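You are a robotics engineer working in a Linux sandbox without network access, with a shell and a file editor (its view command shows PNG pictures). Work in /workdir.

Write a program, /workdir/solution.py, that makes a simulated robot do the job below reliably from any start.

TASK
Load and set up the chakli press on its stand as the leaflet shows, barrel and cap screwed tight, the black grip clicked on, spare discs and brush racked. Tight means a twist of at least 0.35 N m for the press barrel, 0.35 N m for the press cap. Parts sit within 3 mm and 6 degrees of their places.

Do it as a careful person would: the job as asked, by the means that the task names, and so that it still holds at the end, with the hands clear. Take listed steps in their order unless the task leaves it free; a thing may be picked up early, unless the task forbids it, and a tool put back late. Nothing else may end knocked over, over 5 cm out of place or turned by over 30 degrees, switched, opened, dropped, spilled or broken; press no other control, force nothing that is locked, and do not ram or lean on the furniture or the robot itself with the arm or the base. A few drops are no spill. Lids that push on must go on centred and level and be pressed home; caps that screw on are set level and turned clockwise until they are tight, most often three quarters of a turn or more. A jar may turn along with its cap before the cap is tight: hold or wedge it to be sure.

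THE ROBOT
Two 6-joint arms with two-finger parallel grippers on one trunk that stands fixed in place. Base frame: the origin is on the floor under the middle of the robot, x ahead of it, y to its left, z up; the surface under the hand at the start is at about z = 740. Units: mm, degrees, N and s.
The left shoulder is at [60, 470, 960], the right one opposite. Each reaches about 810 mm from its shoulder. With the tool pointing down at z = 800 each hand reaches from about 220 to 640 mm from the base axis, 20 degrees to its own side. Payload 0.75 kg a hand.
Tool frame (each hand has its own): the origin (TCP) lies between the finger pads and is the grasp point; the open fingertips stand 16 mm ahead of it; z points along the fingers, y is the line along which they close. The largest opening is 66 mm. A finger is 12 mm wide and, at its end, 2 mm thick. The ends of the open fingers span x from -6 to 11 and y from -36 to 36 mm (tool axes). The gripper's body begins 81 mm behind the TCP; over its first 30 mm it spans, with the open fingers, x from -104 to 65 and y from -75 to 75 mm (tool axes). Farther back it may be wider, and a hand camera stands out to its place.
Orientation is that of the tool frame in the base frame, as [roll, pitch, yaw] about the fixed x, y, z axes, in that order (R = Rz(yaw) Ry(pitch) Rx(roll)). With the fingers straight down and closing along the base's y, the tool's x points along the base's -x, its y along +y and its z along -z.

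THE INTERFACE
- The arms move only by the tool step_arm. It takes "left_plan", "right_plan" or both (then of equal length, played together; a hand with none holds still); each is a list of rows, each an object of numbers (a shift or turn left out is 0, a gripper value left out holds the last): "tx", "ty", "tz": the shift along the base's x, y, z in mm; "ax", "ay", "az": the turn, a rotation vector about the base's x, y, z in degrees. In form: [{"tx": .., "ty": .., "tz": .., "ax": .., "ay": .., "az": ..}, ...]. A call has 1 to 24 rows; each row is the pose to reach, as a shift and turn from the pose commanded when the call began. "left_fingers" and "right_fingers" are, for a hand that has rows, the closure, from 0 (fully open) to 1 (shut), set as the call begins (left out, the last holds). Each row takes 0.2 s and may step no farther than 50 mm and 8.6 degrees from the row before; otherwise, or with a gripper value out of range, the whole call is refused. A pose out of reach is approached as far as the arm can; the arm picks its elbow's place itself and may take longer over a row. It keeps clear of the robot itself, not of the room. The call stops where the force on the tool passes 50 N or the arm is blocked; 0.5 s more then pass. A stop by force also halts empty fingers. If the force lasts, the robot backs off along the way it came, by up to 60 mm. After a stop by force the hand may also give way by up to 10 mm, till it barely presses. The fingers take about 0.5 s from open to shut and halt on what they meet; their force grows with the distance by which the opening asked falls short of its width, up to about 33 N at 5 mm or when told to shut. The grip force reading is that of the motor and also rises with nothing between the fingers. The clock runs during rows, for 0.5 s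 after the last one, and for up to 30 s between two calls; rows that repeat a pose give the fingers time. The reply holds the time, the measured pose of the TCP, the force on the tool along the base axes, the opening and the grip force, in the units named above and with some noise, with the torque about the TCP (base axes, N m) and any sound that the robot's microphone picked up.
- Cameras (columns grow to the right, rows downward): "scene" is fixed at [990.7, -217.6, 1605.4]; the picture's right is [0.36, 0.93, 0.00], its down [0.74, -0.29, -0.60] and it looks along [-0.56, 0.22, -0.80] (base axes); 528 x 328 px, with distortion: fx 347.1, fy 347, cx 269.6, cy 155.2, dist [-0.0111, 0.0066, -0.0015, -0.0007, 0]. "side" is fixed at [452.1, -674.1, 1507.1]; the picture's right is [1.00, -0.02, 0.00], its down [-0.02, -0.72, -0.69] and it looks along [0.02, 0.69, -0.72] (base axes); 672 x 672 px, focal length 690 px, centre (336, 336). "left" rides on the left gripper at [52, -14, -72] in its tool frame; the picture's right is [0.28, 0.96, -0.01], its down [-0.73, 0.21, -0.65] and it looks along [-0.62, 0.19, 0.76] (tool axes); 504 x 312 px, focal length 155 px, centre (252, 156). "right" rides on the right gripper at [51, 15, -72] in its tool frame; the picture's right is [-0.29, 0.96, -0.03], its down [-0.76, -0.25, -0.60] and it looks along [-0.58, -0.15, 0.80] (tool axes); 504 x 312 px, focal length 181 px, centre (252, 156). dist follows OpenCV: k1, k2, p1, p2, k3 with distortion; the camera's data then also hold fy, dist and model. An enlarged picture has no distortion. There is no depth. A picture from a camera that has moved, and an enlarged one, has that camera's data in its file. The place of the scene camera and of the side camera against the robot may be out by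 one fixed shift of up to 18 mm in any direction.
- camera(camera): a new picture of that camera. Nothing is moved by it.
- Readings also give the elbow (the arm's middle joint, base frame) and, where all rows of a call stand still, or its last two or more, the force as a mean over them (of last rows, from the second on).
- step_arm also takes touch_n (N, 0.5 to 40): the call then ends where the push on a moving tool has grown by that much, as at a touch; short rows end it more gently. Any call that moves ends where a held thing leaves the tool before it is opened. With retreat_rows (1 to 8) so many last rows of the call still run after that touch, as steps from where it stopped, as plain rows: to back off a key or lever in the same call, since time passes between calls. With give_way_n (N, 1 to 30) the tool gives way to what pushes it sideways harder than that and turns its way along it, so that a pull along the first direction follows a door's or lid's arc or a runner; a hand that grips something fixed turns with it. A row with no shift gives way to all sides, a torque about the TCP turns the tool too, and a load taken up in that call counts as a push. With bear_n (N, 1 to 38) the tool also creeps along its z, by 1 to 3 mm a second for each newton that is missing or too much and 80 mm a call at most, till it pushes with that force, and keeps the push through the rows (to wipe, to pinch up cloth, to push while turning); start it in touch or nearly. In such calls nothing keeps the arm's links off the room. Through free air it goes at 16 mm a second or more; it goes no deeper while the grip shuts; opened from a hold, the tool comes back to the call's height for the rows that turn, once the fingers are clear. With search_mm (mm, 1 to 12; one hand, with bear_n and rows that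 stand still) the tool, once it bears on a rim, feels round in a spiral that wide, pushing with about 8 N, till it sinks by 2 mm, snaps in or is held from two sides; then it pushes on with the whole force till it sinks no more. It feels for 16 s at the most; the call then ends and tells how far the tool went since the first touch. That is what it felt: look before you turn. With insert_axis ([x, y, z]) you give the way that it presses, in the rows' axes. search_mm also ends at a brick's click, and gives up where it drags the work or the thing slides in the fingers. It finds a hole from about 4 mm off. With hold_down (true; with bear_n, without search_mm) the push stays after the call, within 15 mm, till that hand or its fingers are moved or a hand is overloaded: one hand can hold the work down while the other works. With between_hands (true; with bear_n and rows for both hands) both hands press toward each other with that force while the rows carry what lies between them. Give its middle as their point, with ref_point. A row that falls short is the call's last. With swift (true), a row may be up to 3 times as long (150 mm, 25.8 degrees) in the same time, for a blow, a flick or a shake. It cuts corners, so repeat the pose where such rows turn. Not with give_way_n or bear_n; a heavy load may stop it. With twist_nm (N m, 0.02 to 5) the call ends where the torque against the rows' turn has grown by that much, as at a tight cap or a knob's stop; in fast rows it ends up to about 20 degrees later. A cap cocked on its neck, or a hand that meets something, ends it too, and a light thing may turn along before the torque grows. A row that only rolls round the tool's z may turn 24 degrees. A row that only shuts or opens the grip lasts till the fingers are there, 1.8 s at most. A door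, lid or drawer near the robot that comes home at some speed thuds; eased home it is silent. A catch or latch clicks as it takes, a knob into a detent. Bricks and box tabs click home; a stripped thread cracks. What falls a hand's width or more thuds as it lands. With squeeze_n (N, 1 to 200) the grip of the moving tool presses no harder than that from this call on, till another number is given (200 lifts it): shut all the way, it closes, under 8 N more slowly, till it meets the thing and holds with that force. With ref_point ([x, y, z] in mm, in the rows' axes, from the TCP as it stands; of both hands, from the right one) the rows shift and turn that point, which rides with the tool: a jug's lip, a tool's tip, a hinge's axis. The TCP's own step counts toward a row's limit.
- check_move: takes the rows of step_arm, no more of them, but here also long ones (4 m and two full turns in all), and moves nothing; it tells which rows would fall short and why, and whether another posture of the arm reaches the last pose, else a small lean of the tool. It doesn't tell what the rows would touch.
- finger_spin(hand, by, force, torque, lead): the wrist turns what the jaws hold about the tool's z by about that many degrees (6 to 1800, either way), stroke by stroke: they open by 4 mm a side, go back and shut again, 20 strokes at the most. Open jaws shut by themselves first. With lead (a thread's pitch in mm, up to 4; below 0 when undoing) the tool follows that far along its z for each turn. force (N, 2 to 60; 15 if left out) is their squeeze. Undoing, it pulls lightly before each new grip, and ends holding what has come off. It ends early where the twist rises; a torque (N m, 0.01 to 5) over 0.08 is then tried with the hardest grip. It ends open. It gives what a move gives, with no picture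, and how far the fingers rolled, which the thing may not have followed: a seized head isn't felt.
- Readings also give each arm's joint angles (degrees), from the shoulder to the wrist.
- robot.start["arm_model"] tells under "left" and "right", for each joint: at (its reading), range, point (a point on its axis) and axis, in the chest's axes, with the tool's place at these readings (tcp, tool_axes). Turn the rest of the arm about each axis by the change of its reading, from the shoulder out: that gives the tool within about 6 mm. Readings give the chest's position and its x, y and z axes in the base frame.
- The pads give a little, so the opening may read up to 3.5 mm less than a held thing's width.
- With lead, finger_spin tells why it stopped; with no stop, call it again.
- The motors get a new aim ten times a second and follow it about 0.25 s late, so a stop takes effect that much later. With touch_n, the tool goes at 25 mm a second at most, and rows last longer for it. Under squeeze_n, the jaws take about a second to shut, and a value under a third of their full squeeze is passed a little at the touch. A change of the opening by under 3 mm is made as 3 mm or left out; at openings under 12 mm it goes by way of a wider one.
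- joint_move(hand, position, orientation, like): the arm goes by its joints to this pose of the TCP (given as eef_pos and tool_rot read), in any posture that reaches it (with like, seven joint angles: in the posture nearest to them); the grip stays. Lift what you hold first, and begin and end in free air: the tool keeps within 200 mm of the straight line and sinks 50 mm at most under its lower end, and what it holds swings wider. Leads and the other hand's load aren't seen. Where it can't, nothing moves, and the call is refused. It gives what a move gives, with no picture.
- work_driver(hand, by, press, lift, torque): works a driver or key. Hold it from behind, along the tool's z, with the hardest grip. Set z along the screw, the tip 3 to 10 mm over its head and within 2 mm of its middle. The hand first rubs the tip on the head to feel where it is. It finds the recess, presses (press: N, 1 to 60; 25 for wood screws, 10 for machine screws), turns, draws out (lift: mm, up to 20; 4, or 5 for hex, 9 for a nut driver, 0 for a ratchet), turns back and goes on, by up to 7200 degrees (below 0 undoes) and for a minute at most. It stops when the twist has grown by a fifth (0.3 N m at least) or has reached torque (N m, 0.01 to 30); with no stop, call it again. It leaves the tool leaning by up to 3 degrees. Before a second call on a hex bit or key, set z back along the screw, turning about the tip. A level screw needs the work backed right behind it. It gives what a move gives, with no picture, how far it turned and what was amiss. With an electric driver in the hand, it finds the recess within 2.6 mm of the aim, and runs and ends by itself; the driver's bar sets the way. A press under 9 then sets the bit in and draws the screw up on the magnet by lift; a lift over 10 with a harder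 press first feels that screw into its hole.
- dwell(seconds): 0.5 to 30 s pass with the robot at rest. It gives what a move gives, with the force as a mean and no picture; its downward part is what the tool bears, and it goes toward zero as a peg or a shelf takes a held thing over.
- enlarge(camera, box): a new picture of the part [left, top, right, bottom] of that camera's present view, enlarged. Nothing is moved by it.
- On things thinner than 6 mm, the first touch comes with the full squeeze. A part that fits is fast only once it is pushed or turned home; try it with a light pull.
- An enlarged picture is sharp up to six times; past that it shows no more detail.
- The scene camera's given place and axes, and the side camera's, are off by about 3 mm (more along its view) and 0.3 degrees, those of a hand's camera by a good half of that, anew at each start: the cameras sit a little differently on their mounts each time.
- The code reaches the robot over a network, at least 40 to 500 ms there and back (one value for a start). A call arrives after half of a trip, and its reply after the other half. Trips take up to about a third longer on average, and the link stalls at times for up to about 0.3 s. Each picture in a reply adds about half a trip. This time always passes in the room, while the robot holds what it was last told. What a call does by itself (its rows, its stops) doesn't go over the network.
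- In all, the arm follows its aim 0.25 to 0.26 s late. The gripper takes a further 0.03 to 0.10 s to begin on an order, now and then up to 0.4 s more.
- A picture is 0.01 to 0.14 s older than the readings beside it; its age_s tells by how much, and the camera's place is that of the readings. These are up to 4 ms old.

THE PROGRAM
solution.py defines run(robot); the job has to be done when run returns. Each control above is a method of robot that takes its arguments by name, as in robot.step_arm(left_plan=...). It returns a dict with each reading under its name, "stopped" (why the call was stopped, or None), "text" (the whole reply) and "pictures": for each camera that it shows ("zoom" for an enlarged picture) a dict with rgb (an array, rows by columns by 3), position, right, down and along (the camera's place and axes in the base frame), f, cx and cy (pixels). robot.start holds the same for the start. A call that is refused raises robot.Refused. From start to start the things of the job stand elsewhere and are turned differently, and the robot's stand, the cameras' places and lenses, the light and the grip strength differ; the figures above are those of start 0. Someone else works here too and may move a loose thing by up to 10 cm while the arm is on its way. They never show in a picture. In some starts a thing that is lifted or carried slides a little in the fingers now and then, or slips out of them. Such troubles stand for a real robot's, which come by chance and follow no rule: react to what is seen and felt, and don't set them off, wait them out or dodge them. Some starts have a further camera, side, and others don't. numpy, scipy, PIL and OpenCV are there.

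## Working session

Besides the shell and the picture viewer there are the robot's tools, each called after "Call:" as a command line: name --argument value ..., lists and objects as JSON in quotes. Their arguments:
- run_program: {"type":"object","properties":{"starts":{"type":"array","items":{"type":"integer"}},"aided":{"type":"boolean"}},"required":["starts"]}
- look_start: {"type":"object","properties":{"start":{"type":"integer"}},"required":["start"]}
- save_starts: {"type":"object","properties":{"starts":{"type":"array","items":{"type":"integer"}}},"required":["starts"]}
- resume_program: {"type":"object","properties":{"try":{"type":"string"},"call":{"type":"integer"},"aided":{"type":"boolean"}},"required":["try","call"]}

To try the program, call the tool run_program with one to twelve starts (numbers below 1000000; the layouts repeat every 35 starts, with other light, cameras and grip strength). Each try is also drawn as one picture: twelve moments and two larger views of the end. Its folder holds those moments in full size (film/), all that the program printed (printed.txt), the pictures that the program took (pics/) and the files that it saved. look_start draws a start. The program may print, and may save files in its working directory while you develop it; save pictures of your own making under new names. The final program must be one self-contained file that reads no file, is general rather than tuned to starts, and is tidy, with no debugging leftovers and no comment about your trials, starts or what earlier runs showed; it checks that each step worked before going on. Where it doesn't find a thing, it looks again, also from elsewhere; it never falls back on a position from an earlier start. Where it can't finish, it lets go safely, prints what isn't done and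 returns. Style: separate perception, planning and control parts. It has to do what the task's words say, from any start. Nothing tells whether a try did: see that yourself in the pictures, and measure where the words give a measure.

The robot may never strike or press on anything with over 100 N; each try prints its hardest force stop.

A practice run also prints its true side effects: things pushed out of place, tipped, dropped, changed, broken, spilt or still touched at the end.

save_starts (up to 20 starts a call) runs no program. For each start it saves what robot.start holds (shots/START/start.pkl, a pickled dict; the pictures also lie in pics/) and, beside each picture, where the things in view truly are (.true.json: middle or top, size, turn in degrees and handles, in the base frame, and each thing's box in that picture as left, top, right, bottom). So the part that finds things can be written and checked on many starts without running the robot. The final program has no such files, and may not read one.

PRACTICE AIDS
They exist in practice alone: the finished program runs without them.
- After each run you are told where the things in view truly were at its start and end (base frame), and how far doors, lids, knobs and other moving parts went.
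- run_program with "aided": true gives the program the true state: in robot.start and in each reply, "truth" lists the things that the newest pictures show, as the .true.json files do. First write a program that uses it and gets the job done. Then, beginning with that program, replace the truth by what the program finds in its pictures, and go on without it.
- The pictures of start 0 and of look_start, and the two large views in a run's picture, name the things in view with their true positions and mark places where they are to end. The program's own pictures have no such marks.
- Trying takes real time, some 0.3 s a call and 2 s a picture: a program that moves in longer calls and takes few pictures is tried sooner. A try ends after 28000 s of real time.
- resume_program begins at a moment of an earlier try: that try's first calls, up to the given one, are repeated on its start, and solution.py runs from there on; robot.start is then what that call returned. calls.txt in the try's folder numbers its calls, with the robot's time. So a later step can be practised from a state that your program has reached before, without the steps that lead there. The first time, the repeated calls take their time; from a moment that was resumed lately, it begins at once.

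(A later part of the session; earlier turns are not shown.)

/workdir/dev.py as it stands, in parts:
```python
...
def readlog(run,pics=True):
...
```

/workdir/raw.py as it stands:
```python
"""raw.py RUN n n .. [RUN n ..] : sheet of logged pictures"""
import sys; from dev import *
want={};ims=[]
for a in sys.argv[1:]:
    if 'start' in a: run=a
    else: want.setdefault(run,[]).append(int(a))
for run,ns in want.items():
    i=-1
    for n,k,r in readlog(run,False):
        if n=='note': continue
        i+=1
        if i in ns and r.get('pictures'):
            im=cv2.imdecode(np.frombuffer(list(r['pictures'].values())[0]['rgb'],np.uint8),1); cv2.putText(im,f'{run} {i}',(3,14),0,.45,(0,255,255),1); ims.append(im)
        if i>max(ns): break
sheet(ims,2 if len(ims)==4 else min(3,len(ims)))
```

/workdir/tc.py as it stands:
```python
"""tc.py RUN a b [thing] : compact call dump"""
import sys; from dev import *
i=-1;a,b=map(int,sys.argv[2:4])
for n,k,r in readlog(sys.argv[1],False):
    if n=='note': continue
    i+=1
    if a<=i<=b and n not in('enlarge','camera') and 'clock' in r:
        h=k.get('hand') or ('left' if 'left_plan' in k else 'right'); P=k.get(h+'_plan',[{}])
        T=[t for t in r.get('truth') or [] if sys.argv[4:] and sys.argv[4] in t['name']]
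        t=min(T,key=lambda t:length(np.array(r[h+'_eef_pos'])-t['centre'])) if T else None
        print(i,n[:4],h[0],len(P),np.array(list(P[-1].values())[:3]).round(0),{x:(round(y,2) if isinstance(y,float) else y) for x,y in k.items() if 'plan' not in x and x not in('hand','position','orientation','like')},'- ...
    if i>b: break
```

```bash
cd /workdir && ./lg 054_start201 | grep -vE "^[0-9]+ (see|settle|down|SITS|press|lifted)" | head -120
```

```text
8 fingers left 0.95 [-1.1 -1.3 -1.5 0.1 0. -0.1]
10 stand view left 0.88 [524] [2.3 -3.2 -1.7 2.4 -2.4 0.8]
12 stand view left 0.92 [514] [-1.4 5.4 -2.4 0.6 -0.3 0.7]
14 stand view left 0.9 [413] [0.16 0.3 0.0 0.1 0.1 -0.0]
16 stand view left 0.89 [381] [0.1 -0.4 -0. 0.0 -0.0 0.0]
18 stand view left 0.87 [376] [0.3 -0.1 0.2 0.1 -0.2 0.]
21 stand view left 0.9 [475] [0.1 0.07 -0.1 -0.0 0.0 0.0]
23 stand view left 0.9 [383] [-0.04 0.1 0.0 0.2 0.0 0.]
25 stand view left 0.9 [427] [-0.14 -0.1 -0.0 0.1 0.0 -0.0]
33 fingers right 0.78 [-0.7 0.3 1.3 -0.1 -0.0 -0.0]
35 stand view right 0.89 [552] [5.9 14.0 4.4 -0.0 -1.5 1.9]
37 stand view right 0.91 [372] [0.4 -0.7 3.1 0. 0.3 0.1]
39 stand view right 0.87 [390] [0.7 0.8 0.6 0.1 -0.0 0.0]
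41 stand view right 0.88 [412] [0.1 0.1 -0.2 0.1 0.2 0.0]
44 stand view right 0.87 [431] [0.2 0.2 0.0 0.1 0.0 0.1]
46 stand view right 0.88 [430] [0.0 -0.0 0.0 0.1 0.1 0.0]
48 stand view right 0.87 [388] [-0.0 0.1 0.1 0.1 0.2 0.0]
82 table edge 0.64 227.5 0.5
82 found wing grip [324.33 271.4 758.4] [0. 0. 1.] 0.7 16.73
82 found ring [506.75 175.6 757.1] [0. 0. 1.] 0.7 13.66
82 found dough [487.98 234.2 775.4] [0. -0. 1.] 0.7 11.82
82 found star disc [356.23 -165.3 757.3] [0. 0. 1.] 0.8 11.77
82 found barrel [370.52 407.5 766.4] [-0.1 0.9 -0.1] 0.7 11.54
82 found black grip [451.21 -185.8 757.0] [0. 0. 1.] 0.8 10.91
82 found cap [397.15 194.5 759.7] [0. 0. 1.] 0.6 9.36
82 found plunger [335.04 163.3 788.2] [0. -0. 1.] 0.6 8.35
82 found spare disc [418.89 -272.4 766.5] [-0.9 0.1 -0.] 0.7 6.99
82 found brush [517.48 -182.4 789.2] [0. -0. 1.] 0.7 6.81
82 found spare disc [388.58 -268.3 767.1] [-0.9 0.1 -0.] 0.7 6.76
82 found spare disc [538.78 -289.2 767.4] [-0.9 0.1 -0.] 0.7 6.29
82 found spare disc [479.61 -280.1 767.1] [-0.9 0.1 -0.] 0.7 6.22
82 found spare disc [449.08 -276.4 767.5] [-0.9 0.1 -0.] 0.6 5.46
82 found spare disc [508.87 -285.1 767.6] [-0.9 0.1 -0.] 0.6 4.84
118 stand shift [-100. 0. -0.] [] 13.96 1.12
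130 closed stand gap 52.8 of 54.88 [-0.1 0.1 0.5 0.0 0.0 0.1]
131 dragged [4.34 2.0 -2.7] [-10.2 0.3 -0.] 53.6 [12.4 -5.5 4.2]
132 dragged [0.18 1.3 -3.5] [-10.1 0.6 -0.] 53.6 [13.9 -6.4 6.1]
138 stand shift [-70. 0. -0.] [] 6.76 1.04
151 closed stand gap 52.5 of 54.88 [-0.5 -0.4 -0.3 -0.0 -0.0 -0.0]
152 dragged [8.6 2.06 -1.7] [-9.4 0.3 -0.] 54.2 [10.4 -2. 3.2]
153 dragged [3.82 2.0 -2.0] [-8.7 0.7 -0.] 53.9 [10.5 -3.2 4.4]
154 dragged [1.75 0.1 -1.7] [-8.4 0.7 -0.] 54.2 [11.9 -6.3 3.5]
155 dragged [0.65 -0.5 -1.6] [-8.3 0.6 -0.] 54.2 [11.5 -5.9 4.2]
156 dragged [-1.37 -0.8 -1.6] [-8.5 0.5 -0.] 53.9 [12.4 -5.7 3.2]
162 stand shift [0. 0. 0.] [] 1.05 1.05
162 STEP spare disc 4.03 right [13. 0. 1.2] [-1. 0. 0.] [375.0 -2.7 768.9] [-32. 25. 112. -0. 43. 51.]
173 closed spare disc gap 1.2 of 2.45 [-0.6 0.3 0.3 0.0 -0.0 -0.2]
176 held spare disc 0.74 88 1.2 [-0.2 0.0 -0.5] [-0. 0. -0.]
181 STEP spare disc 0.17 left [13. 0. 1.2] [-1. 0. 0.] False [59. 51. 61. -9. 63. 60.]
192 closed spare disc gap 1.2 of 2.45 [-0.0 -0.4 -0.5 0.0 0.1 0.0]
195 held spare disc 0.85 90 1.2 [-0.4 -0.1 -0.2] [0. -0. 0.]
195 lookout [0. 0. 0.]
200 rim 0 3 [0.47 -0.0 -3.6] [-0.0 -0.0 0.0]
210 STEP spare disc 3.03 right [13. 0. 1.2] [-1. 0. 0.] False [-25. 26. 111. -14. 39. 69.]
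219 closed spare disc gap 1.2 of 2.45 [-0.2 0.1 0.0 0.0 0.1 0.2]
222 held spare disc 0.83 94 1.2 [1.5 0.3 2.0] [-0. 0. 0.]
222 lookout [0. 0. 0.]
227 rim 0 3 [-0.55 0.1 -2.2] [0.0 -0.1 0.4]
228 rim 0 6 [-0.41 0.6 -5.2] [0.1 -0.0 0.2]
240 STEP spare disc 2.1 right [13. 0. 1.2] [-1. 0. 0.] False [-27. 32. 99. 0. 49. 56.]
247 closed spare disc gap 1.4 of 2.45 [-0.3 -0.0 0.2 -0.0 -0.1 0.2]
250 held spare disc 0.73 88 1.2 [-0.1 0.0 -0.6] [-0. 0. -0.]
250 lookout [0. 0. 0.]
253 rim 0 3 [-2.94 0.5 1.6] [0.6 -0.2 0.2]
255 held spare disc 0.85 88 1.2 [0.2 0.0 -0.7] [0. -0. 0.]
257 rim 0 3 [-0.01 0.2 -1.7] [0.1 -0.0 0.1]
258 rim 0 6 [-0.16 -0.0 -4.2] [0.2 0.0 -0.0]
269 STEP spare disc 1.8 right [13. 0. 1.2] [-1. 0. 0.] False [-25. 35. 92. -0. 53. 59.]
276 closed spare disc gap 1.2 of 2.45 [-0.2 0.4 0.0 -0.0 0.0 0.]
279 held spare disc 0.66 88 1.2 [0.0 0.0 -0.5] [-0. 0. 0.]
279 lookout [0. 0. 0.]
284 rim 0 3 [-0.04 -0.5 -3.6] [-0.1 0.2 0.1]
294 STEP spare disc 1.67 right [13. 0. 1.2] [-1. 0. 0.] False [-23. 40. 84. -0. 57. 61.]
301 closed spare disc gap 1.2 of 2.45 [-1.1 0.7 -0.1 0.1 0.0 -0.1]
304 held spare disc 0.87 92 1.2 [-0.4 0.0 -0.9] [-0. 0. -0.]
304 lookout [0. 0. 0.]
307 rim 0 3 [0.4 -1.13 -3.8] [-0.3 0.0 -0.0]
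318 STEP spare disc 0.96 right [13. 0. 1.2] [-1. 0. 0.] False [-21. 44. 75. -0. 61. 62.]
325 closed spare disc gap 1.2 of 2.45 [0.7 0.9 0.3 -0.2 -0.0 -0.1]
328 held spare disc 0.84 88 1.2 [0.1 0.1 -0.8] [0. -0. -0.]
328 lookout [0. 0. 0.]
331 rim 0 3 [0.18 0.8 -2.4] [0.0 0.0 -0.1]
332 rim 0 6 [0.32 0.6 -5.9] [0.0 0.0 -0.0]
343 STEP ring 0.14 left [0. 0. 14.] [0. 0. -1.] False [34. 50. 66. 0. 64. -17.]
353 closed ring gap 58.6 of 59.16 [0.9 -0.1 0.2 0.0 0.2 -0.0]
356 held ring 0.85 667 58.6 [0.3 0.1 0.1] [-0.1 -0.0 0.0]
356 lookout [0. 0. 0.]
359 rim 0 3 [-0.58 -0.5 0.3] [0.2 0.1 -0.0]
361 held ring 0.86 667 58.6 [0.0 -0.0 0.0] [0.0 0.0 0.0]
363 rim 0 3 [-0.66 -0.0 0.7] [0.1 0.1 0.5]
365 held ring 0.85 667 58.6 [-0.0 0.0 0.0] [-0.0 -0.0 -0.0]
367 rim 0 3 [-0.41 -1.1 0.5] [-0.0 0.1 -0.1]
369 held ring 0.85 667 58.6 [-0. 0. 0.0] [-0. 0.0 0.0]
373 rim 0 3 [-0.95 1.5 0.5] [0.2 -0.0 0.2]
375 held ring 0.85 667 58.6 [0.0 -0.0 -0.0] [0.0 0.0 -0.0]
379 rim 0 3 [0.62 0.2 -1.1] [-0. -0.0 0.1]
380 rim 0 6 [0.59 0.2 -4.9] [0.0 -0.0 0.1]
390 STEP star disc 0.7 right [0. 0. 1.2] [0. 0. -1.] False [-46. 33. 101. -0. 46. 1.]
401 closed star disc gap 44.4 of 45.9 [-0.13 -0.1 0.1 0. 0. -0.1]
404 held star disc 0.89 246 44.4 [-0.0 -0.1 0.3] [-0.1 -0.2 0.1]
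404 lookout [0. 0. 0.]
417 STEP barrel 4.64 left [0. 0. 34.] [-0.7 0. -0.6] False [-15. 33. 125. 61. 59. -143.]
427 closed barrel gap 47.6 of 48.45 [0.1 -0.9 0.6 -0.0 0. -0.1]
429 STOPPED step_arm stopped in row 9 (left hand): the held thing left the tool; the commanded pose is now the measured one
429 MISHAP the left arm was stopped: stopped in row 9 (left hand): the held thing left the tool; the commanded pose is now the measured one
434 resync False [-0.95 -0.0 -1.5 0.1 0.3 0.1]
545 found barrel [456.95 -287.5 775.2] [-0.9 0.0 0.0] 0.5 2.2
549 STEP barrel 5.82 right [0. 0. 34.] [-0.7 0. -0.6] False [-41. 25. 130. 97. 28. -139.]
559 found barrel [410.23 -278.1 767.8] [0.9 -0.1 0.0] 0.4 3.92
563 found barrel [411.31 -278.3 768.2] [0.9 -0.1 0.0] 0.4 2.8
601 found barrel [633.37 204.2 786.1] [0.8 0.1 0.4] 0.4 1.97
673 found barrel [527.55 -308.1 782.7] [0.9 -0.1 0.0] 0.5 3.16
679 STEP barrel 6.24 right [0. 0. 34.] [-0.7 0. -0.6] False [-33. 30. 120. 94. 24. -127.]
689 found barrel [422.8 -282.71 769.2] [0.9 -0.1 0.1] 0.4 2.31
693 STEP barrel 8.03 right [0. 0. 34.] [0.7 0. -0.6] False [-39. 26. 135. 126. 28. 8.]
697 STEP barrel 10.55 right [0. 0. 34.] [0.7 0. -0.6] False [-40. 28. 135. 127. 31. 5.]
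712 closed barrel gap 0.0 of 48.45 [2.3 -0.1 -1.5 -0.1 0.6 0.1]
712 MISHAP the fingers did not close on the barrel
794 found barrel [439.44 -233.8 776.3] [1. 0. 0.0] 0.4 3.2
798 found barrel [439.54 -233.4 777.7] [0.9 0.0 0.1] 0.4 2.89
```

```bash
cd /workdir && ./lg 054_start205 325 345; python tc.py runs/054_start205 331 342 brush; ./lg 054_start205 839 860
```

```text
328 see stand 0.72 [322] [-0.4 -0.4 -0.3 -0.1]
331 see spare disc 0.83 284 [0.5 1.6 -1.1] [0.1 -0.1 0.0]
331 SITS spare disc [43.11 45.6 8.7] [-0.2 0.2 -0.2] 0.07
331 SITS spare disc [43.11 45.6 8.7] [-0.2 0.2 -0.2] 0.07
331 STEP spare disc 0.99 right [13. 0. 1.2] [-1. 0. 0.] False [-26. 45. 72. -0. 63. 60.]
333 see spare disc 0.73 130 [-6.8 -4.6 -0.] [0.0 0.6 -1.6]
333 STEP spare disc 0.99 right [13. 0. 1.2] [-1. 0. 0.] False [-26. 44. 74. -0. 62. 58.]
335 see spare disc 0.71 134 [0.4 1.8 0.] [-0.0 -0.1 0.4]
337 see spare disc 0.78 104 [-0.4 0.5 -0.] [0.0 0.3 0.3]
337 see spare disc 0.51 228 [0.3 -0.5 -0.] [-0.6 -4.6 -5.7]
338 settle [0.63 0.0 0.5 0.2 -0.0 -0.0]
340 closed spare disc gap 1.1 of 2.23 [0.2 -0.2 0.1 -0.0 -0.1 0.1]
343 held spare disc 0.83 96 1.1 [-0.2 0.3 -0.4] [-0. -0. -0.]
343 lookout [0. 0. 0.]
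344 see stand 0.82 [158] [-0.2 -0.0 0.2 0.0]
345 settle [-0.8 -0.34 -0.4 -0.2 0.2 0.2]
332 step r 16 [ 164. -204.   -9.] {} -> [529.3, -238.4, 873.2] F [-8.6, -3.8, -0.4] gap 14.0 0.0  ([505.0, -133.0, 792.0], -68.0, 0)
334 step r 3 [-7. -4. 15.] {} -> [522.7, -242.7, 876.5] F [9.6, 4.5, -1.6] gap 14.0 0.0  ([505.0, -133.0, 792.0], -68.0, 0)
336 step r 7 [ -2.   3. -61.] {} -> [522.2, -240.9, 831.7] F [1.0, 0.3, 1.3] gap 14.0 0.0  ([505.0, -133.0, 792.0], -68.0, 0)
338 step r 6 [ 3.  1. -2.] {} -> [521.3, -241.3, 813.2] F [9.6, 4.2, -2.9] gap 14.0 0.0  ([505.0, -133.0, 792.0], -68.0, 0)
339 step r 8 [ -4.  -2. -33.] {} -> [521.0, -241.8, 795.5] F [1.7, -0.6, 2.3] gap 14.0 0.0  ([505.0, -133.0, 792.0], -68.0, 0)
340 step r 4 [0. 0. 0.] {'right_fingers': 1.0, 'squeeze_n': 200} -> [520.8, -242.1, 795.2] F [-4.0, -2.9, 2.9] gap 1.1 33.0  ([533.0, -129.0, 758.0], -81.0, 88)
341 step r 4 [ 5.  3. 57.] {} -> [520.0, -241.4, 832.7] F [1.2, 0.5, -5.0] gap 1.1 32.9  ([533.0, -130.0, 758.0], -81.0, 88)
342 step r 16 [-173.  207.  -29.] {} -> [353.4, -32.2, 823.0] F [-0.1, -0.7, 3.5] gap 1.1 32.9  ([533.0, -130.0, 758.0], -81.0, 88)
839 see black grip 0.92 500 [0.3 0.7 -1.1] [0.0 -0.0 -0.]
839 SITS black grip [-0.47 -30.6 133.4] [0.4 1.2 -0.5] 0.55
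839 STEP brush 0.32 right [0. 0. 72.] [0.1 0. -0.9] False [-37. 45. 65. -0. 62. 3.]
844 see brush 0.26 232 [7.4 -3.6 4.5] [3.1 0.3 0.1]
852 found brush [533.18 -130.7 757.1] [0.9 0.1 0.0] 0.7 10.5
856 see brush 0.61 730 [0.5 0.1 -1.2] [0.0 -0.1 -0.0]
857 END mem 261
```

```bash
cd /workdir && cat src/g_planning.py
```

```text
# ============================================================================ planning

TRUNK = rectangle(0, 195, -700, 700, 880)   # the top of the robot's trunk, with the room that the arms leave round it
ROLLS = (-133, 163)                         # the wrist's roll as a stroke of screwing ends and begins
COST = operator.attrgetter("cost")


def box_points(x0, x1, y0, y1, z0, z1, step=16):
    axes = [np.linspace(a, b, int((b - a) / step) + 2) for a, b in ((x0, x1), (y0, y1), (z0, z1))]
    points = np.stack(np.meshgrid(*axes), axis=-1).reshape(-1, 3)
    return points[((points == [x0, y0, z0]) | (points == [x1, y1, z1])).any(axis=1)]


@functools.lru_cache(maxsize=80)
def hand_points(gap, side):
    """Points all over a hand with its fingers and camera, in the tool's frame."""
    fingers = [(x, sign * (gap / 2 + y), TIP - back) for sign in (1, -1)
               for back in (0, 5, 10, 16, 23, 31, 40, 50, 60, 70, 85)
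               for x in np.linspace(max(-0.6 - 0.36 * back, -26), 30 if back > 50 else 9 + 0.21 * back, 2 + back // 20)
               for y in (0.09 * back, min(1 + 0.44 * back, 29))]
    return np.vstack([fingers, box_points(-39, 39, -79, 79, -108, -77), box_points(-108, -46, -26, 26, -150, -85),
                      box_points(34, 69, -11 * side - 20, -11 * side + 20, -95, -56),
                      box_points(-50, 50, -50, 50, -245, -108, 25)])


class Relief:
    """The height of all that stands on the table, on a grid, spread sideways by each of some margins."""

    CELL, CORNER, SIZE = 2.0, np.array([60.0, -800.0]), (440, 800)
    MARGINS = (2, 6, 16)

    def __init__(self, scene, *without, more=()):
        self.heights = np.full(self.SIZE, scene.table, np.float32)
        solids = [TRUNK, *scene.boards, *scene.holders, *more]
        solids += [solid for part in scene.known(*without) for solid in part.solids()]
        for corners in sorted(solids, key=lambda corners: corners[:, 2].max()):
            outline = cv2.convexHull(np.stack(self.cells(corners)[::-1], axis=1))
            cv2.fillConvexPoly(self.heights, outline, float(corners[:, 2].max()))
        self.spread = [cv2.dilate(self.heights, self.disk(margin)) for margin in self.MARGINS]
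        if scene.boards:
            self.spread[1:] = np.maximum(self.spread[1:], self.leaflet(scene))

    def cells(self, points):
        cells = ((points[..., :2] - self.CORNER) / self.CELL + 0.5).astype(np.int32)
        return cells[..., 0].clip(0, self.SIZE[0] - 1), cells[..., 1].clip(0, self.SIZE[1] - 1)

    def disk(self, radius):
        return cv2.getStructuringElement(cv2.MORPH_ELLIPSE, (2 * round(radius / self.CELL) + 1,) * 2)

    def leaflet(self, scene):
        """A slope that covers the leaflet, which leans back behind the boards."""
        x, y = np.indices(self.SIZE, np.float32) * self.CELL + self.CORNER[:, None, None]
        foot = np.mean([board[:, 0].max() for board in scene.boards]) + 20
        between = np.abs(y - np.vstack(scene.boards)[:, 1].mean()) < 280
        return scene.table + np.clip(x - foot, 0, 260) * between

    def overlap(self, points, margin):
        """How far each set of points has to rise to be clear of the relief with that margin (an index)."""
        return (self.spread[margin][self.cells(points)] - points[..., 2]).max(axis=-1)

    def crowding(self, points):
        """A cost for each set of points that comes near the relief; endless where it cuts in."""
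        tight, near, wide = (self.overlap(points, margin) for margin in range(3))
        return np.where(tight > 0.5, np.inf, np.clip(near + 2, 0, 5) * 0.5 + np.clip(wide + 4, 0, 15) * 0.06)

    def level_spots(self, spots, footprint):
        """Those spots round which the surface is bare and level, over a footprint and a little farther."""
        cells = self.cells(spots[:, None] + footprint)
        high, low = (spread(self.heights, self.disk(10))[cells] for spread in (cv2.dilate, cv2.erode))
        return spots[(high.max(axis=1) - low.min(axis=1) < 0.5) & (np.abs(high[:, 0] - spots[:, 2]) < 2.9)]


def opening(hold, scale):
    return min(WIDEST, hold.width * scale + (-16 if hold.inside else 12 if hold.flat else 20))


@dataclass
class Move:
    """One pick and place. `grasp` is the tool's pose in the part's frame; a `stopover` is a place on the way."""
    cost: float
    part: Part = None
    arm: object = None
    hold: Hold = None
    grasp: np.ndarray = None
    stopover: np.ndarray = None


class Planner:
    """Chooses arms, holds, stopovers and ways through the air."""

    def __init__(self, scene, arms):
        self.scene, self.arms = scene, arms

    @staticmethod
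    def tool_costs(arm, tools, gap, relief):
        """What it costs an arm to bring its tool down to each of these poses."""
        chain = arm.chain
        above = chain.within_reach(shift(Z * 30) @ tools, 5)
        costs = (chain.strain(chain.solve(tools)) + chain.strain(chain.solve(above))) / 2
        costs += (np.degrees(np.arccos(np.clip(-tools[..., 2, 2], -1, 1))) / 45) ** 2
        costs += np.where(np.abs(tools[..., 2, 1]) > 0.52, np.inf, 0)
        able = np.isfinite(costs)
        if relief is not None and able.any():
            costs[able] += relief.crowding(carry_all(tools[able], hand_points(round(gap), arm.side)))
        return costs

    def hold_costs(self, part, pose, relief):
        """The costs of having a part at a pose, by arm, hold and symmetry of the part."""
        def costs(arm, hold):
            lever = length((pose[:3, :3] @ (hold.spot * part.scale - part.middle))[:2])
            tools = pose @ part.symmetries @ hold.tool(part.scale)
            return self.tool_costs(arm, tools, opening(hold, part.scale), relief) + hold.cost / 2 + (lever / 25) ** 4

        return np.array([[costs(arm, hold) for hold in part.kind.holds] for arm in self.arms])

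    @staticmethod
    def blindness(part, pose):
        """A cost, by hold and symmetry, for a hand that leans so far onto its camera that it judges the seat badly."""
        rises = np.array([(pose @ part.symmetries @ hold.tool(part.scale))[:, 2, 0] for hold in part.kind.holds])
        return (np.minimum(rises, 0) / (0.45 if part.kind is WING else 0.7)) ** 8

    def best_move(self, part, picks, places, stopover=None):
        costs = picks + places.min(axis=-1, keepdims=True)
        arm, hold, symmetry = np.unravel_index(costs.argmin(), costs.shape)
        hold = part.kind.holds[hold]
        return Move(costs.min(), part, self.arms[arm], hold, part.symmetries[symmetry] @ hold.tool(part.scale), stopover)

    def move(self, part, goal):
        """The next move that brings a part to a pose: straight there, to a stopover, or that of a part in its way."""
        relief = Relief(self.scene, part)
        picks, places = (self.hold_costs(part, pose, relief) for pose in (part.pose, goal))
        if not np.isfinite(picks.min()):
            picks = self.hold_costs(part, shift(Z * 3) @ part.pose, relief)     # it may have been seen too low
        if not np.isfinite(picks.min()):
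            return self.unblocking(part)
        places += self.blindness(part, goal)

        def by_way_of(stopover, obstacles):
            move = self.best_move(part, picks, self.hold_costs(part, shift(Z * 3) @ stopover, obstacles), stopover)
            if np.isfinite(move.cost):
                may_roll = part.kind is not DISC and stopover[2, 2] < 0.7
                move.cost += self.best_move(part, self.hold_costs(part, stopover, obstacles), places).cost + 3 + 2 * may_roll
            return move

        best = self.best_move(part, picks, places)
        if best.cost > 6:
            for hope in sorted((by_way_of(stopover, None) for stopover in self.stopovers(part, relief)), key=COST):
                if hope.cost < best.cost - 1:
                    best = min(best, by_way_of(hope.stopover, relief), key=COST)
        return best

    def unblocking(self, part):
        """The move that takes away a loose part which keeps the hands from another."""
        loose = [other for other in self.scene.neighbours(part, self.scene.stand) if not other.mounted]
        loose.sort(key=lambda other: length(other.centre - part.centre))
        for count, other in enumerate(loose, 1):
            if np.isfinite(self.hold_costs(part, part.pose, Relief(self.scene, part, *loose[:count])).min()):
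                return self.clearing(other, [polygon(130, self.scene.table + 2, centre=part.centre), *other.solids()])
        return Move(np.inf, part)

    def clearing(self, part, taken):
        """The move that takes a part to a free place, where some more solids count as taken."""
        picks = self.hold_costs(part, part.pose, Relief(self.scene, part))
        later = Relief(self.scene, part, more=taken)
        return min([Move(np.inf, part)] + [self.best_move(part, picks, self.hold_costs(part, stopover, later), stopover)
                                           for stopover in self.stopovers(part, later)], key=COST)

    def shifting(self, part, way):
        """The move that takes a part so as to shift it without turning it."""
        relief = Relief(self.scene, part)
        costs = sum(self.hold_costs(part, pose, relief) for pose in (part.pose, shift(way) @ part.pose))
        return self.best_move(part, costs, np.zeros(1))

    def stroke(self, part, holds):
        """The move that takes a part on its thread so as to turn it far, and by how many degrees it can."""
        options = [(Move(np.inf, part), 0)]
        for arm in self.arms:
            for hold in holds:
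                grasps = part.symmetries[::-1] @ hold.tool(part.scale)
                postures = arm.chain.solve(part.pose @ grasps)
                able = np.isfinite(arm.chain.strain(postures)) & (ROLLS[0] < postures[:, 5]) & (postures[:, 5] < ROLLS[1])
                angles = [10 * (np.roll(able, -i).argmin() - 1) for i in range(len(able))]
                cost = length(part.centre - arm.chain.shoulder) + 5 * angle_between(hold.toward, -Z) - max(angles)
                if max(angles) > 30:
                    options.append((Move(cost, part, arm, hold, grasps[np.argmax(angles)]), max(angles)))
        return min(options, key=lambda option: option[0].cost)

    def easiest(self, part, holds):
        """The move that takes a part on the press by one of some holds, with the least strain for the arm."""
        return min((Move(hold.cost + arm.chain.strain(arm.chain.solve(part.pose @ grasp)), part, arm, hold, grasp)
                    for arm in self.arms for hold in holds for grasp in part.symmetries @ hold.tool(part.scale)
                    if (part.pose @ grasp)[2, 2] < 0), key=COST)

    def best_alike(self, arm, goal, relief=None):
        """Of the turns that leave a held part the same, the one that suits the hand best at a goal."""
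        tools = goal @ arm.load.symmetries @ arm.grasp
        gap, relief = opening(arm.hold, arm.load.scale), relief or Relief(self.scene, arm.load)
        costs = np.min([self.tool_costs(arm, shift(Z * up) @ tools, gap, relief) + up for up in (0, 4)], axis=0)
        costs += np.abs(arm.chain.solve(tools) - arm.q).max(axis=-1) / 300
        return arm.load.symmetries[costs.argmin()] if np.isfinite(costs.min()) else None

    def free_places(self, part, rests, relief):
        """For each pose of rest, places on the table and the boards that have room for a part, the handiest first."""
        scene = self.scene
        spots = scene.ground(grid(250, 580, -420, 420, 12)).reshape(-1, 3)
        spots = spots[spots[:, 2] < scene.table + BOARD_HEIGHT + 1]
        spots = spots[np.argsort(np.abs(spots[:, 1]) + 0.5 * spots[:, 0])]
        for rest in rests:
            outline = carry(rest, part.shape.corners) * [1, 1, 0]
            outline = outline[ConvexHull(outline[:, :2]).vertices]
            footprint = np.vstack([outline, outline / 2, (outline + np.roll(outline, 1, axis=0)) / 2])
            inland = carry(inverse(scene.edge), spots[:, None] + outline)[..., 0].min(axis=1) > 35
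            chosen = []
            for spot in relief.level_spots(spots[inland], footprint):
                if len(chosen) < 12 and all(length(spot - other) > 55 for other in chosen):
                    chosen.append(spot)
                    yield shift(spot) @ rest

    def stopovers(self, part, relief):
        """Free places where a part can be stood, or laid again if it lies: for a spare disc, the empty slots."""
        scene = self.scene
        if part.kind is DISC:
            seats = [scene.stand.pose @ disc_seat(slot, scene.scale) for slot in SLOTS]
            return [seat for seat in seats
                    if all(length(other.centre - carry(seat, part.middle)) > 10 for other in scene.known())]
        upright = (part.pose @ part.symmetries)[:, 2, 2].max() > 0.7
        tilts = {tilt for tilt, _ in part.kind.rests if not (tilt and upright)}
        return list(self.free_places(part, [rest for tilt in tilts for rest in part.ways_to_lie(tilt, step=45)], relief))

    def resting_place(self, arm):
        """A free place for a held part, in the pose of rest that the hand can give it with the least tilting."""
        part = arm.load
        relief = Relief(self.scene, part)
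        now = angle_between(part.pose[:3, 2], Z)
        for tilt in [*sorted({tilt for tilt, _ in part.kind.rests}, key=lambda tilt: abs(tilt - now)), now, now + 25]:
            places = self.free_places(part, [turn(Z * yaw) @ part.resting(tilt) for yaw in range(0, 360, 30)], relief)
            for place in sorted(places, key=lambda place: length(place[:3, 3] - arm.pose[:3, 3])):
                if self.best_alike(arm, place, relief) is not None:
                    return place
        return None

    def brace(self, rod, crown):
        """For the click: an arm and its pose to pinch the rod from the side, the other and its pose on the crown."""
        relief = Relief(self.scene, *(self.scene.part(kind) for kind in (PLUNGER, CAP, GRIP)))
        pitches, ways = np.meshgrid([10, 15, 20, 26], np.arange(0, 360, 6))
        pinches = np.array([shift(rod + Z * (3 - 0.2 * (pitch - 10))) @ turn(Z * way) @ turn(X * 180)
                            @ turn(Y * (90 - pitch)) @ shift([0.55, 0, 7 - TIP])
                            for pitch, way in zip(pitches.flat, ways.flat)])
        presses = np.array([shift(crown) @ turn(Z * way) @ turn(X * lean) @ DOWN @ shift([-4.25, 0, -TIP])
                            for way in ways[:, 0] for lean in range(-30, 31, 6)])
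        options = []
        for holder, presser in (self.arms, self.arms[::-1]):
            holding = sum(self.tool_costs(holder, pinches @ shift(-Z * back), WIDEST, relief) for back in (0, 60))
            pinch = pinches[(holding := holding + pitches.ravel() / 4).argmin()]
            pressing = self.tool_costs(presser, presses, 0, relief) + 8 * np.abs(presses[:, 2, 1])
            pressing += (2 * presses[:, :2, 0] + 6 * presses[:, :2, 2]) @ pinch[:2, 2]
            options.append((holding.min() + pressing.min(), holder, pinch, presser, presses[pressing.argmin()]))
        return min(options, key=lambda option: option[0])

    def shown(self, arm, tool, part, shape):
        """How many samples of a part's edges a hand's camera sees from a pose of the tool."""
        lens = arm.seat(copy.copy(arm.lens), tool)
        back = inverse(lens.pose)
        others = [(other.shape, back @ other.pose, 0.3) for other in self.scene.neighbours(part, arm.load)]
        return len(Contour(lens, shape, back @ part.pose, others))

    def vantages(self, arm, part, afresh):
        """The cost of seeing a part closely from two sides, and the poses for it: `afresh`, far from the present one."""
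        ways = np.arange(0, 360, 20)
        distances, leans = np.array([(175, 14), (215, 14), (270, 14), (190, 26), (190, 2), (230, -6)]).T
        poses = np.array([[shift(part.centre) @ turn(Z * way) @ turn(-Y * lean) @ DOWN
                           @ shift(-arm.mount[:3, 3] - SIGHT * far) for far, lean in zip(distances, leans)] for way in ways])
        relief, sparse = Relief(self.scene), part.shape.thinned(100)
        costs = sum(self.tool_costs(arm, shift(-Z * lower) @ poses, arm.gap, relief) for lower in (0, 20))
        costs += distances / 25 + np.abs(leans - 14) / 5
        costs += np.abs(arm.chain.solve(poses) - arm.q).max(axis=-1) / (-40 if afresh else 150)
        able = np.isfinite(costs)
        costs[able] += [max(0, 22 - self.shown(arm, tool, part, sparse)) for tool in poses[able]]
        poses, costs = poses[np.arange(len(ways)), costs.argmin(axis=1)], costs.min(axis=1).clip(0, 100)
        pairs = np.add.outer(costs * 1.01, costs) + np.maximum(120 - np.abs(wrap(np.subtract.outer(ways, ways))), 0) / 8
        return pairs.min(), [poses[i] for i in np.unravel_index(pairs.argmin(), pairs.shape) if costs[i] < 100]

    def lookout(self, arm, parts):
        """A pose near its own from which a hand sees enough of some parts, past what it holds."""
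        def cost(tool):
            lack = sum(max(0.0, 1 - self.shown(arm, tool, part, part.shape) / (100 if part.kind is STAND else 50))
                       for part in parts)
            away = length((tool - here)[:3, 3])
            return lack + away / 400 + (arm.chain.strain(arm.chain.solve(tool)) / 40 if away else 0)

        here = arm.pose
        others = np.array([shift(aside) @ here for aside in np.r_[polygon(40, 15, 8), polygon(75, 25, 8)]])
        others[:, 2, 3] += np.maximum(self.lifts(arm, others), 0)
        return min([here, *others], key=cost)

    def stand_cost(self, pose):
        """How badly the stand stands for the work: one hand must come straight over the press, the other near it."""
        def distances(point):
            return [length((carry(pose, point * self.scene.scale) - arm.chain.shoulder)[:2]) for arm in self.arms]
        near, far = sorted(distances(POCKET))
        cost = (max(near - 525, 0) / 12) ** 2 + (max(far - 570, 0) / 35) ** 2
        for part, slot in zip(self.scene.parts, SLOTS):
            cost += (max(distances(slot)[int(part.centre[1] * self.arms[0].side < 0)] - 570, 0) / 80) ** 2
            cost += (max(TRUNK[:, 0].max() + 95 - carry(pose, slot * self.scene.scale)[0], 0) / 6) ** 2
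        return cost

    def stand_shift(self):
        """The best shift of the stand along the table, and the loose parts that have to make way for it."""
        scene = self.scene
        loose = [part for part in scene.known(scene.stand) if not part.mounted]
        x, y = STAND_HALF * scene.scale
        rim = carry(scene.stand.pose, box_points(-x, x, -y, y, 0, 0, 10))
        relief = Relief(scene, *scene.known())
        room = cv2.distanceTransform((relief.heights < scene.table + 1).astype(np.uint8), cv2.DIST_L2, 5) * relief.CELL
        options = [(self.stand_cost(scene.stand.pose) - 2, np.zeros(3), [])]
        for move in grid(-260, 20, -140, 140, 10).reshape(-1, 3):
            way = rim + np.linspace(0, 1, 12)[:, None, None] * move
            gaps = room[relief.cells(way)].min(axis=1)
            if gaps.min() < min(gaps[0] - 1, 10) or carry(inverse(scene.edge), way[-1])[:, 0].min() < 12:
                continue
            swept = Hull(way[0] + Z * 200, way[-1] + Z * 200, way[0] - Z * 50, way[-1] - Z * 50)
            blockers = [part for part in loose if swept.distance(np.vstack(part.solids())).min() < 5]
            cost = self.stand_cost(shift(move) @ scene.stand.pose) + length(move) / 70 + 4 * len(blockers)
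            options.append((cost + 12 / (gaps[-1] + 1), move, blockers))
        _, move, blockers = min(options, key=lambda option: option[0])
        later = Relief(scene, *scene.known(), more=self.room_for_press(move))
        return move, blockers + [part for part in loose
                                 if self.hold_costs(part, part.pose, later).min() > 9 > self.hold_costs(part, part.pose, relief).min()]

    def room_for_press(self, move):
        """What the stand sweeps in a shift, and what stands on it there in the end."""
        stand, (x, y, _) = self.scene.stand, POCKET
        solids = [rectangle(-72, 72, 22, 70, 32), polygon(31, 160, 12, centre=POCKET),
                  rectangle(x - 62, x + 62, y - 9, y + 9, 78)]
        top = stand.solids()[0]
        return [np.r_[top, top + move], *(carry(stand.pose, solid * stand.scale) + move for solid in solids)]

    def lifts(self, arm, tools):
        """How far a hand and its load have to rise from each of these poses to pass well clear of everything."""
        points = hand_points(round(arm.gap), arm.side)
        if arm.load:
            points = np.r_[points, carry(inverse(arm.grasp), arm.load.shape.thinned(150).creases[:, :3])]
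        return Relief(self.scene, arm.load).overlap(carry_all(tools, points), 2) + (24 if arm.load else 14)

    def route(self, arm, goal):
        """Postures that lead an arm up as far as needed, and those that lead it across by the joints and down to a pose."""
        chain = arm.chain
        ends = np.array([arm.q, chain.solve(goal)])
        postures = np.linspace(*ends, int(np.abs(np.diff(ends, axis=0) / [1.5, 2, 2, 4, 3, 6]).max()) + 2)
        poses = chain.pose(postures)
        lifts = self.lifts(arm, poses)
        if not arm.load:
            from_ends = np.linalg.norm(poses[:, None, :2, 3] - poses[[0, -1], :2, 3], axis=-1).min(axis=1)
            lifts = np.maximum(lifts, self.scene.table + np.minimum(60 + 2 * from_ends, 135) - poses[:, 2, 3])
        apart = np.abs(np.subtract.outer(*[np.arange(len(lifts))] * 2))
        poses[:, 2, 3] += np.maximum((lifts - 6 * np.maximum(apart - 2, 0)).max(axis=1), 0)
        lifted = chain.solve(chain.within_reach(poses, 22))
        lifted = np.clip(postures + wrap(lifted - postures), chain.low + 3, chain.high - 3)
        return straight(chain, arm.pose, poses[0]), np.vstack([lifted, straight(chain, poses[-1], goal)])


def disc_seat(slot, scale):
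    return shift((slot + Z * 9) * scale) @ turn(Y * 90) @ shift(-Z * 1.2 * scale)


DOWN = turn(Y * 180)
SIGHT = turn(-Y * 13)[:3, 2]    # in the tool's frame, the middle of the hand camera's free view


def viewpoint(arm, point, distance, yaw=0.0, lean=0.0, bank=0.0):
    """A pose of the tool from which its camera sees a point; it leans outward as far as the arm's reach asks."""
    outward = turn(Z * heading(point - arm.chain.shoulder)) @ turn(X * bank)
    poses = np.array([shift(point) @ outward @ turn(-Y * (lean + more)) @ turn(Z * yaw) @ DOWN
                      @ shift(-arm.mount[:3, 3] - SIGHT * distance) for more in range(-15, 70, 3)])
    costs = arm.chain.strain(arm.chain.solve(poses)) + np.abs(np.arange(-15, 70, 3)) / 6
    return poses[costs.argmin()] if np.isfinite(costs.min()) else None


def parking(arm):
    outward = turn(Z * 20 * arm.side)
    return shift(arm.chain.shoulder + carry(outward, [300, 0, 40])) @ outward @ DOWN


def backed_off(arm, tool, distance):
    """A pose of the tool drawn back from another, between straight up and straight back."""
    return arm.chain.within_reach(shift(unit(0.5 * Z - tool[:3, 2]) * distance) @ tool, 24)
```

```bash
cd /workdir && cat > exp/bg.py <<'EOF'
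import sys; sys.path.insert(0,'/workdir')
from dev import *
run=sys.argv[1]
i=-1;last=None
for n,k,r in readlog(run,False):
    if n=='note': continue
    i+=1
    if 'left_eef_pos' not in r: continue
    d={}
    for t in r.get('truth') or []:
        for nm in ('brush','palm','star'):
            if nm in t['name'] and 'centre' in t: d[nm]=(*t['centre'],t['yaw'],t['tilt'])
    if last is None: print([ (t['name'],list(t)) for t in r['truth']][:20])
    if d!=last and i<int(sys.argv[2]): print(i,round(r['clock']),d,np.round(r['right_eef_pos']),r['right_finger_gap'],r.get('text','')[-60:] if 'heard' in r.get('text','') else '')
    last=d
EOF
python exp/bg.py runs/054_start205 380; ls runs/054_start205/pics | sed -n 1,200p | tr '\n' ' ' | cut -c1-600; python raw.py 054_start205 333 335 337 343
```

```text
[('press stand', ['name', 'centre', 'size', 'yaw', 'tilt', 'foot_top_z']), ('steel press disc', ['name', 'centre', 'size', 'yaw', 'tilt', 'foot_top_z']), ('steel press disc', ['name', 'centre', 'size', 'yaw', 'tilt', 'foot_top_z']), ('steel press disc', ['name', 'centre', 'size', 'yaw', 'tilt', 'foot_top_z']), ('steel press disc', ['name', 'centre', 'size', 'yaw', 'tilt', 'foot_top_z']), ('steel press disc', ['name', 'centre', 'size', 'yaw', 'tilt', 'foot_top_z']), ('steel press disc', ['name', 'centre', 'size', 'yaw', 'tilt', 'foot_top_z']), ('six sided press ring', ['name', 'centre', 'size', 'yaw', 'tilt', 'foot_top_z']), ('brass star disc', ['name', 'centre', 'size', 'yaw', 'tilt', 'foot_top_z']), ('dough roll', ['name', 'centre', 'size', 'yaw', 'tilt', 'foot_top_z']), ('press plunger', ['name', 'centre', 'size', 'yaw', 'tilt', 'foot_top_z']), ('steel wing grip', ['name', 'centre', 'size', 'yaw', 'tilt', 'foot_top_z']), ('blue disc brush', ['name', 'centre', 'size',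 'yaw', 'tilt', 'foot_top_z']), ('press barrel', ['name', 'centre', 'size', 'yaw', 'tilt', 'foot_top_z']), ('press cap', ['name', 'centre', 'size', 'yaw', 'tilt', 'foot_top_z']), ('black palm grip', ['name', 'centre', 'size', 'yaw', 'tilt', 'foot_top_z'])]
0 0 {'star': (355.0, -145.0, 762.0, -87.0, 0), 'brush': (508.0, -132.0, 792.0, -66.0, 0), 'palm': (444.0, -118.0, 765.0, 116.0, 0)} [ 363. -205. 1046.] 66.1 
200 412 {'star': (354.0, -145.0, 762.0, -87.0, 0), 'brush': (507.0, -132.0, 792.0, -66.0, 0), 'palm': (443.0, -118.0, 765.0, 116.0, 0)} [ 415. -230.  836.] 1.1 
245 502 {'star': (354.0, -144.0, 762.0, -87.0, 0), 'brush': (507.0, -132.0, 792.0, -67.0, 0), 'palm': (443.0, -118.0, 765.0, 115.0, 0)} [ 440. -234.  796.] 1.1 
246 504 {'star': (354.0, -144.0, 762.0, -88.0, 0), 'brush': (506.0, -133.0, 792.0, -67.0, 0), 'palm': (443.0, -118.0, 765.0, 115.0, 0)} [ 440. -233.  835.] 1.1 
290 593 {'star': (353.0, -144.0, 762.0, -88.0, 0), 'brush': (506.0, -133.0, 792.0, -67.0, 0), 'palm': (442.0, -118.0, 765.0, 115.0, 0)} [ 466. -235.  835.] 1.1 
313 637 {'star': (353.0, -143.0, 762.0, -88.0, 0), 'brush': (505.0, -133.0, 792.0, -68.0, 0), 'palm': (442.0, -118.0, 765.0, 115.0, 0)} [ 495. -238.  835.] 1.1 
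340 685 {'star': (356.0, -139.0, 762.0, -89.0, 0), 'brush': (533.0, -129.0, 758.0, -81.0, 88), 'palm': (446.0, -116.0, 765.0, 113.0, 0)} [ 521. -242.  795.] 1.1 
341 687 {'star': (356.0, -139.0, 762.0, -90.0, 0), 'brush': (533.0, -130.0, 758.0, -81.0, 88), 'palm': (446.0, -116.0, 765.0, 113.0, 0)} [ 520. -241.  833.] 1.1 
000_left.json 000_left.png 000_right.json 000_right.png 000_scene.json 000_scene.png 000_side.json 000_side.png 007_zoom.json 007_zoom.png 010_zoom.json 010_zoom.png 012_zoom.json 012_zoom.png 015_zoom.json 015_zoom.png 017_zoom.json 017_zoom.png 020_zoom.json 020_zoom.png 022_zoom.json 022_zoom.png 026_zoom.json 026_zoom.png 029_zoom.json 029_zoom.png 031_zoom.json 031_zoom.png 039_zoom.json 039_zoom.png 042_zoom.json 042_zoom.png 044_zoom.json 044_zoom.png 047_zoom.json 047_zoom.png 049_zoom.json 049_zoom.png 052_zoom.json 052_zoom.png 056_zoom.json 056_zoom.png 058_zoom.json 058_zoom.png 06
```

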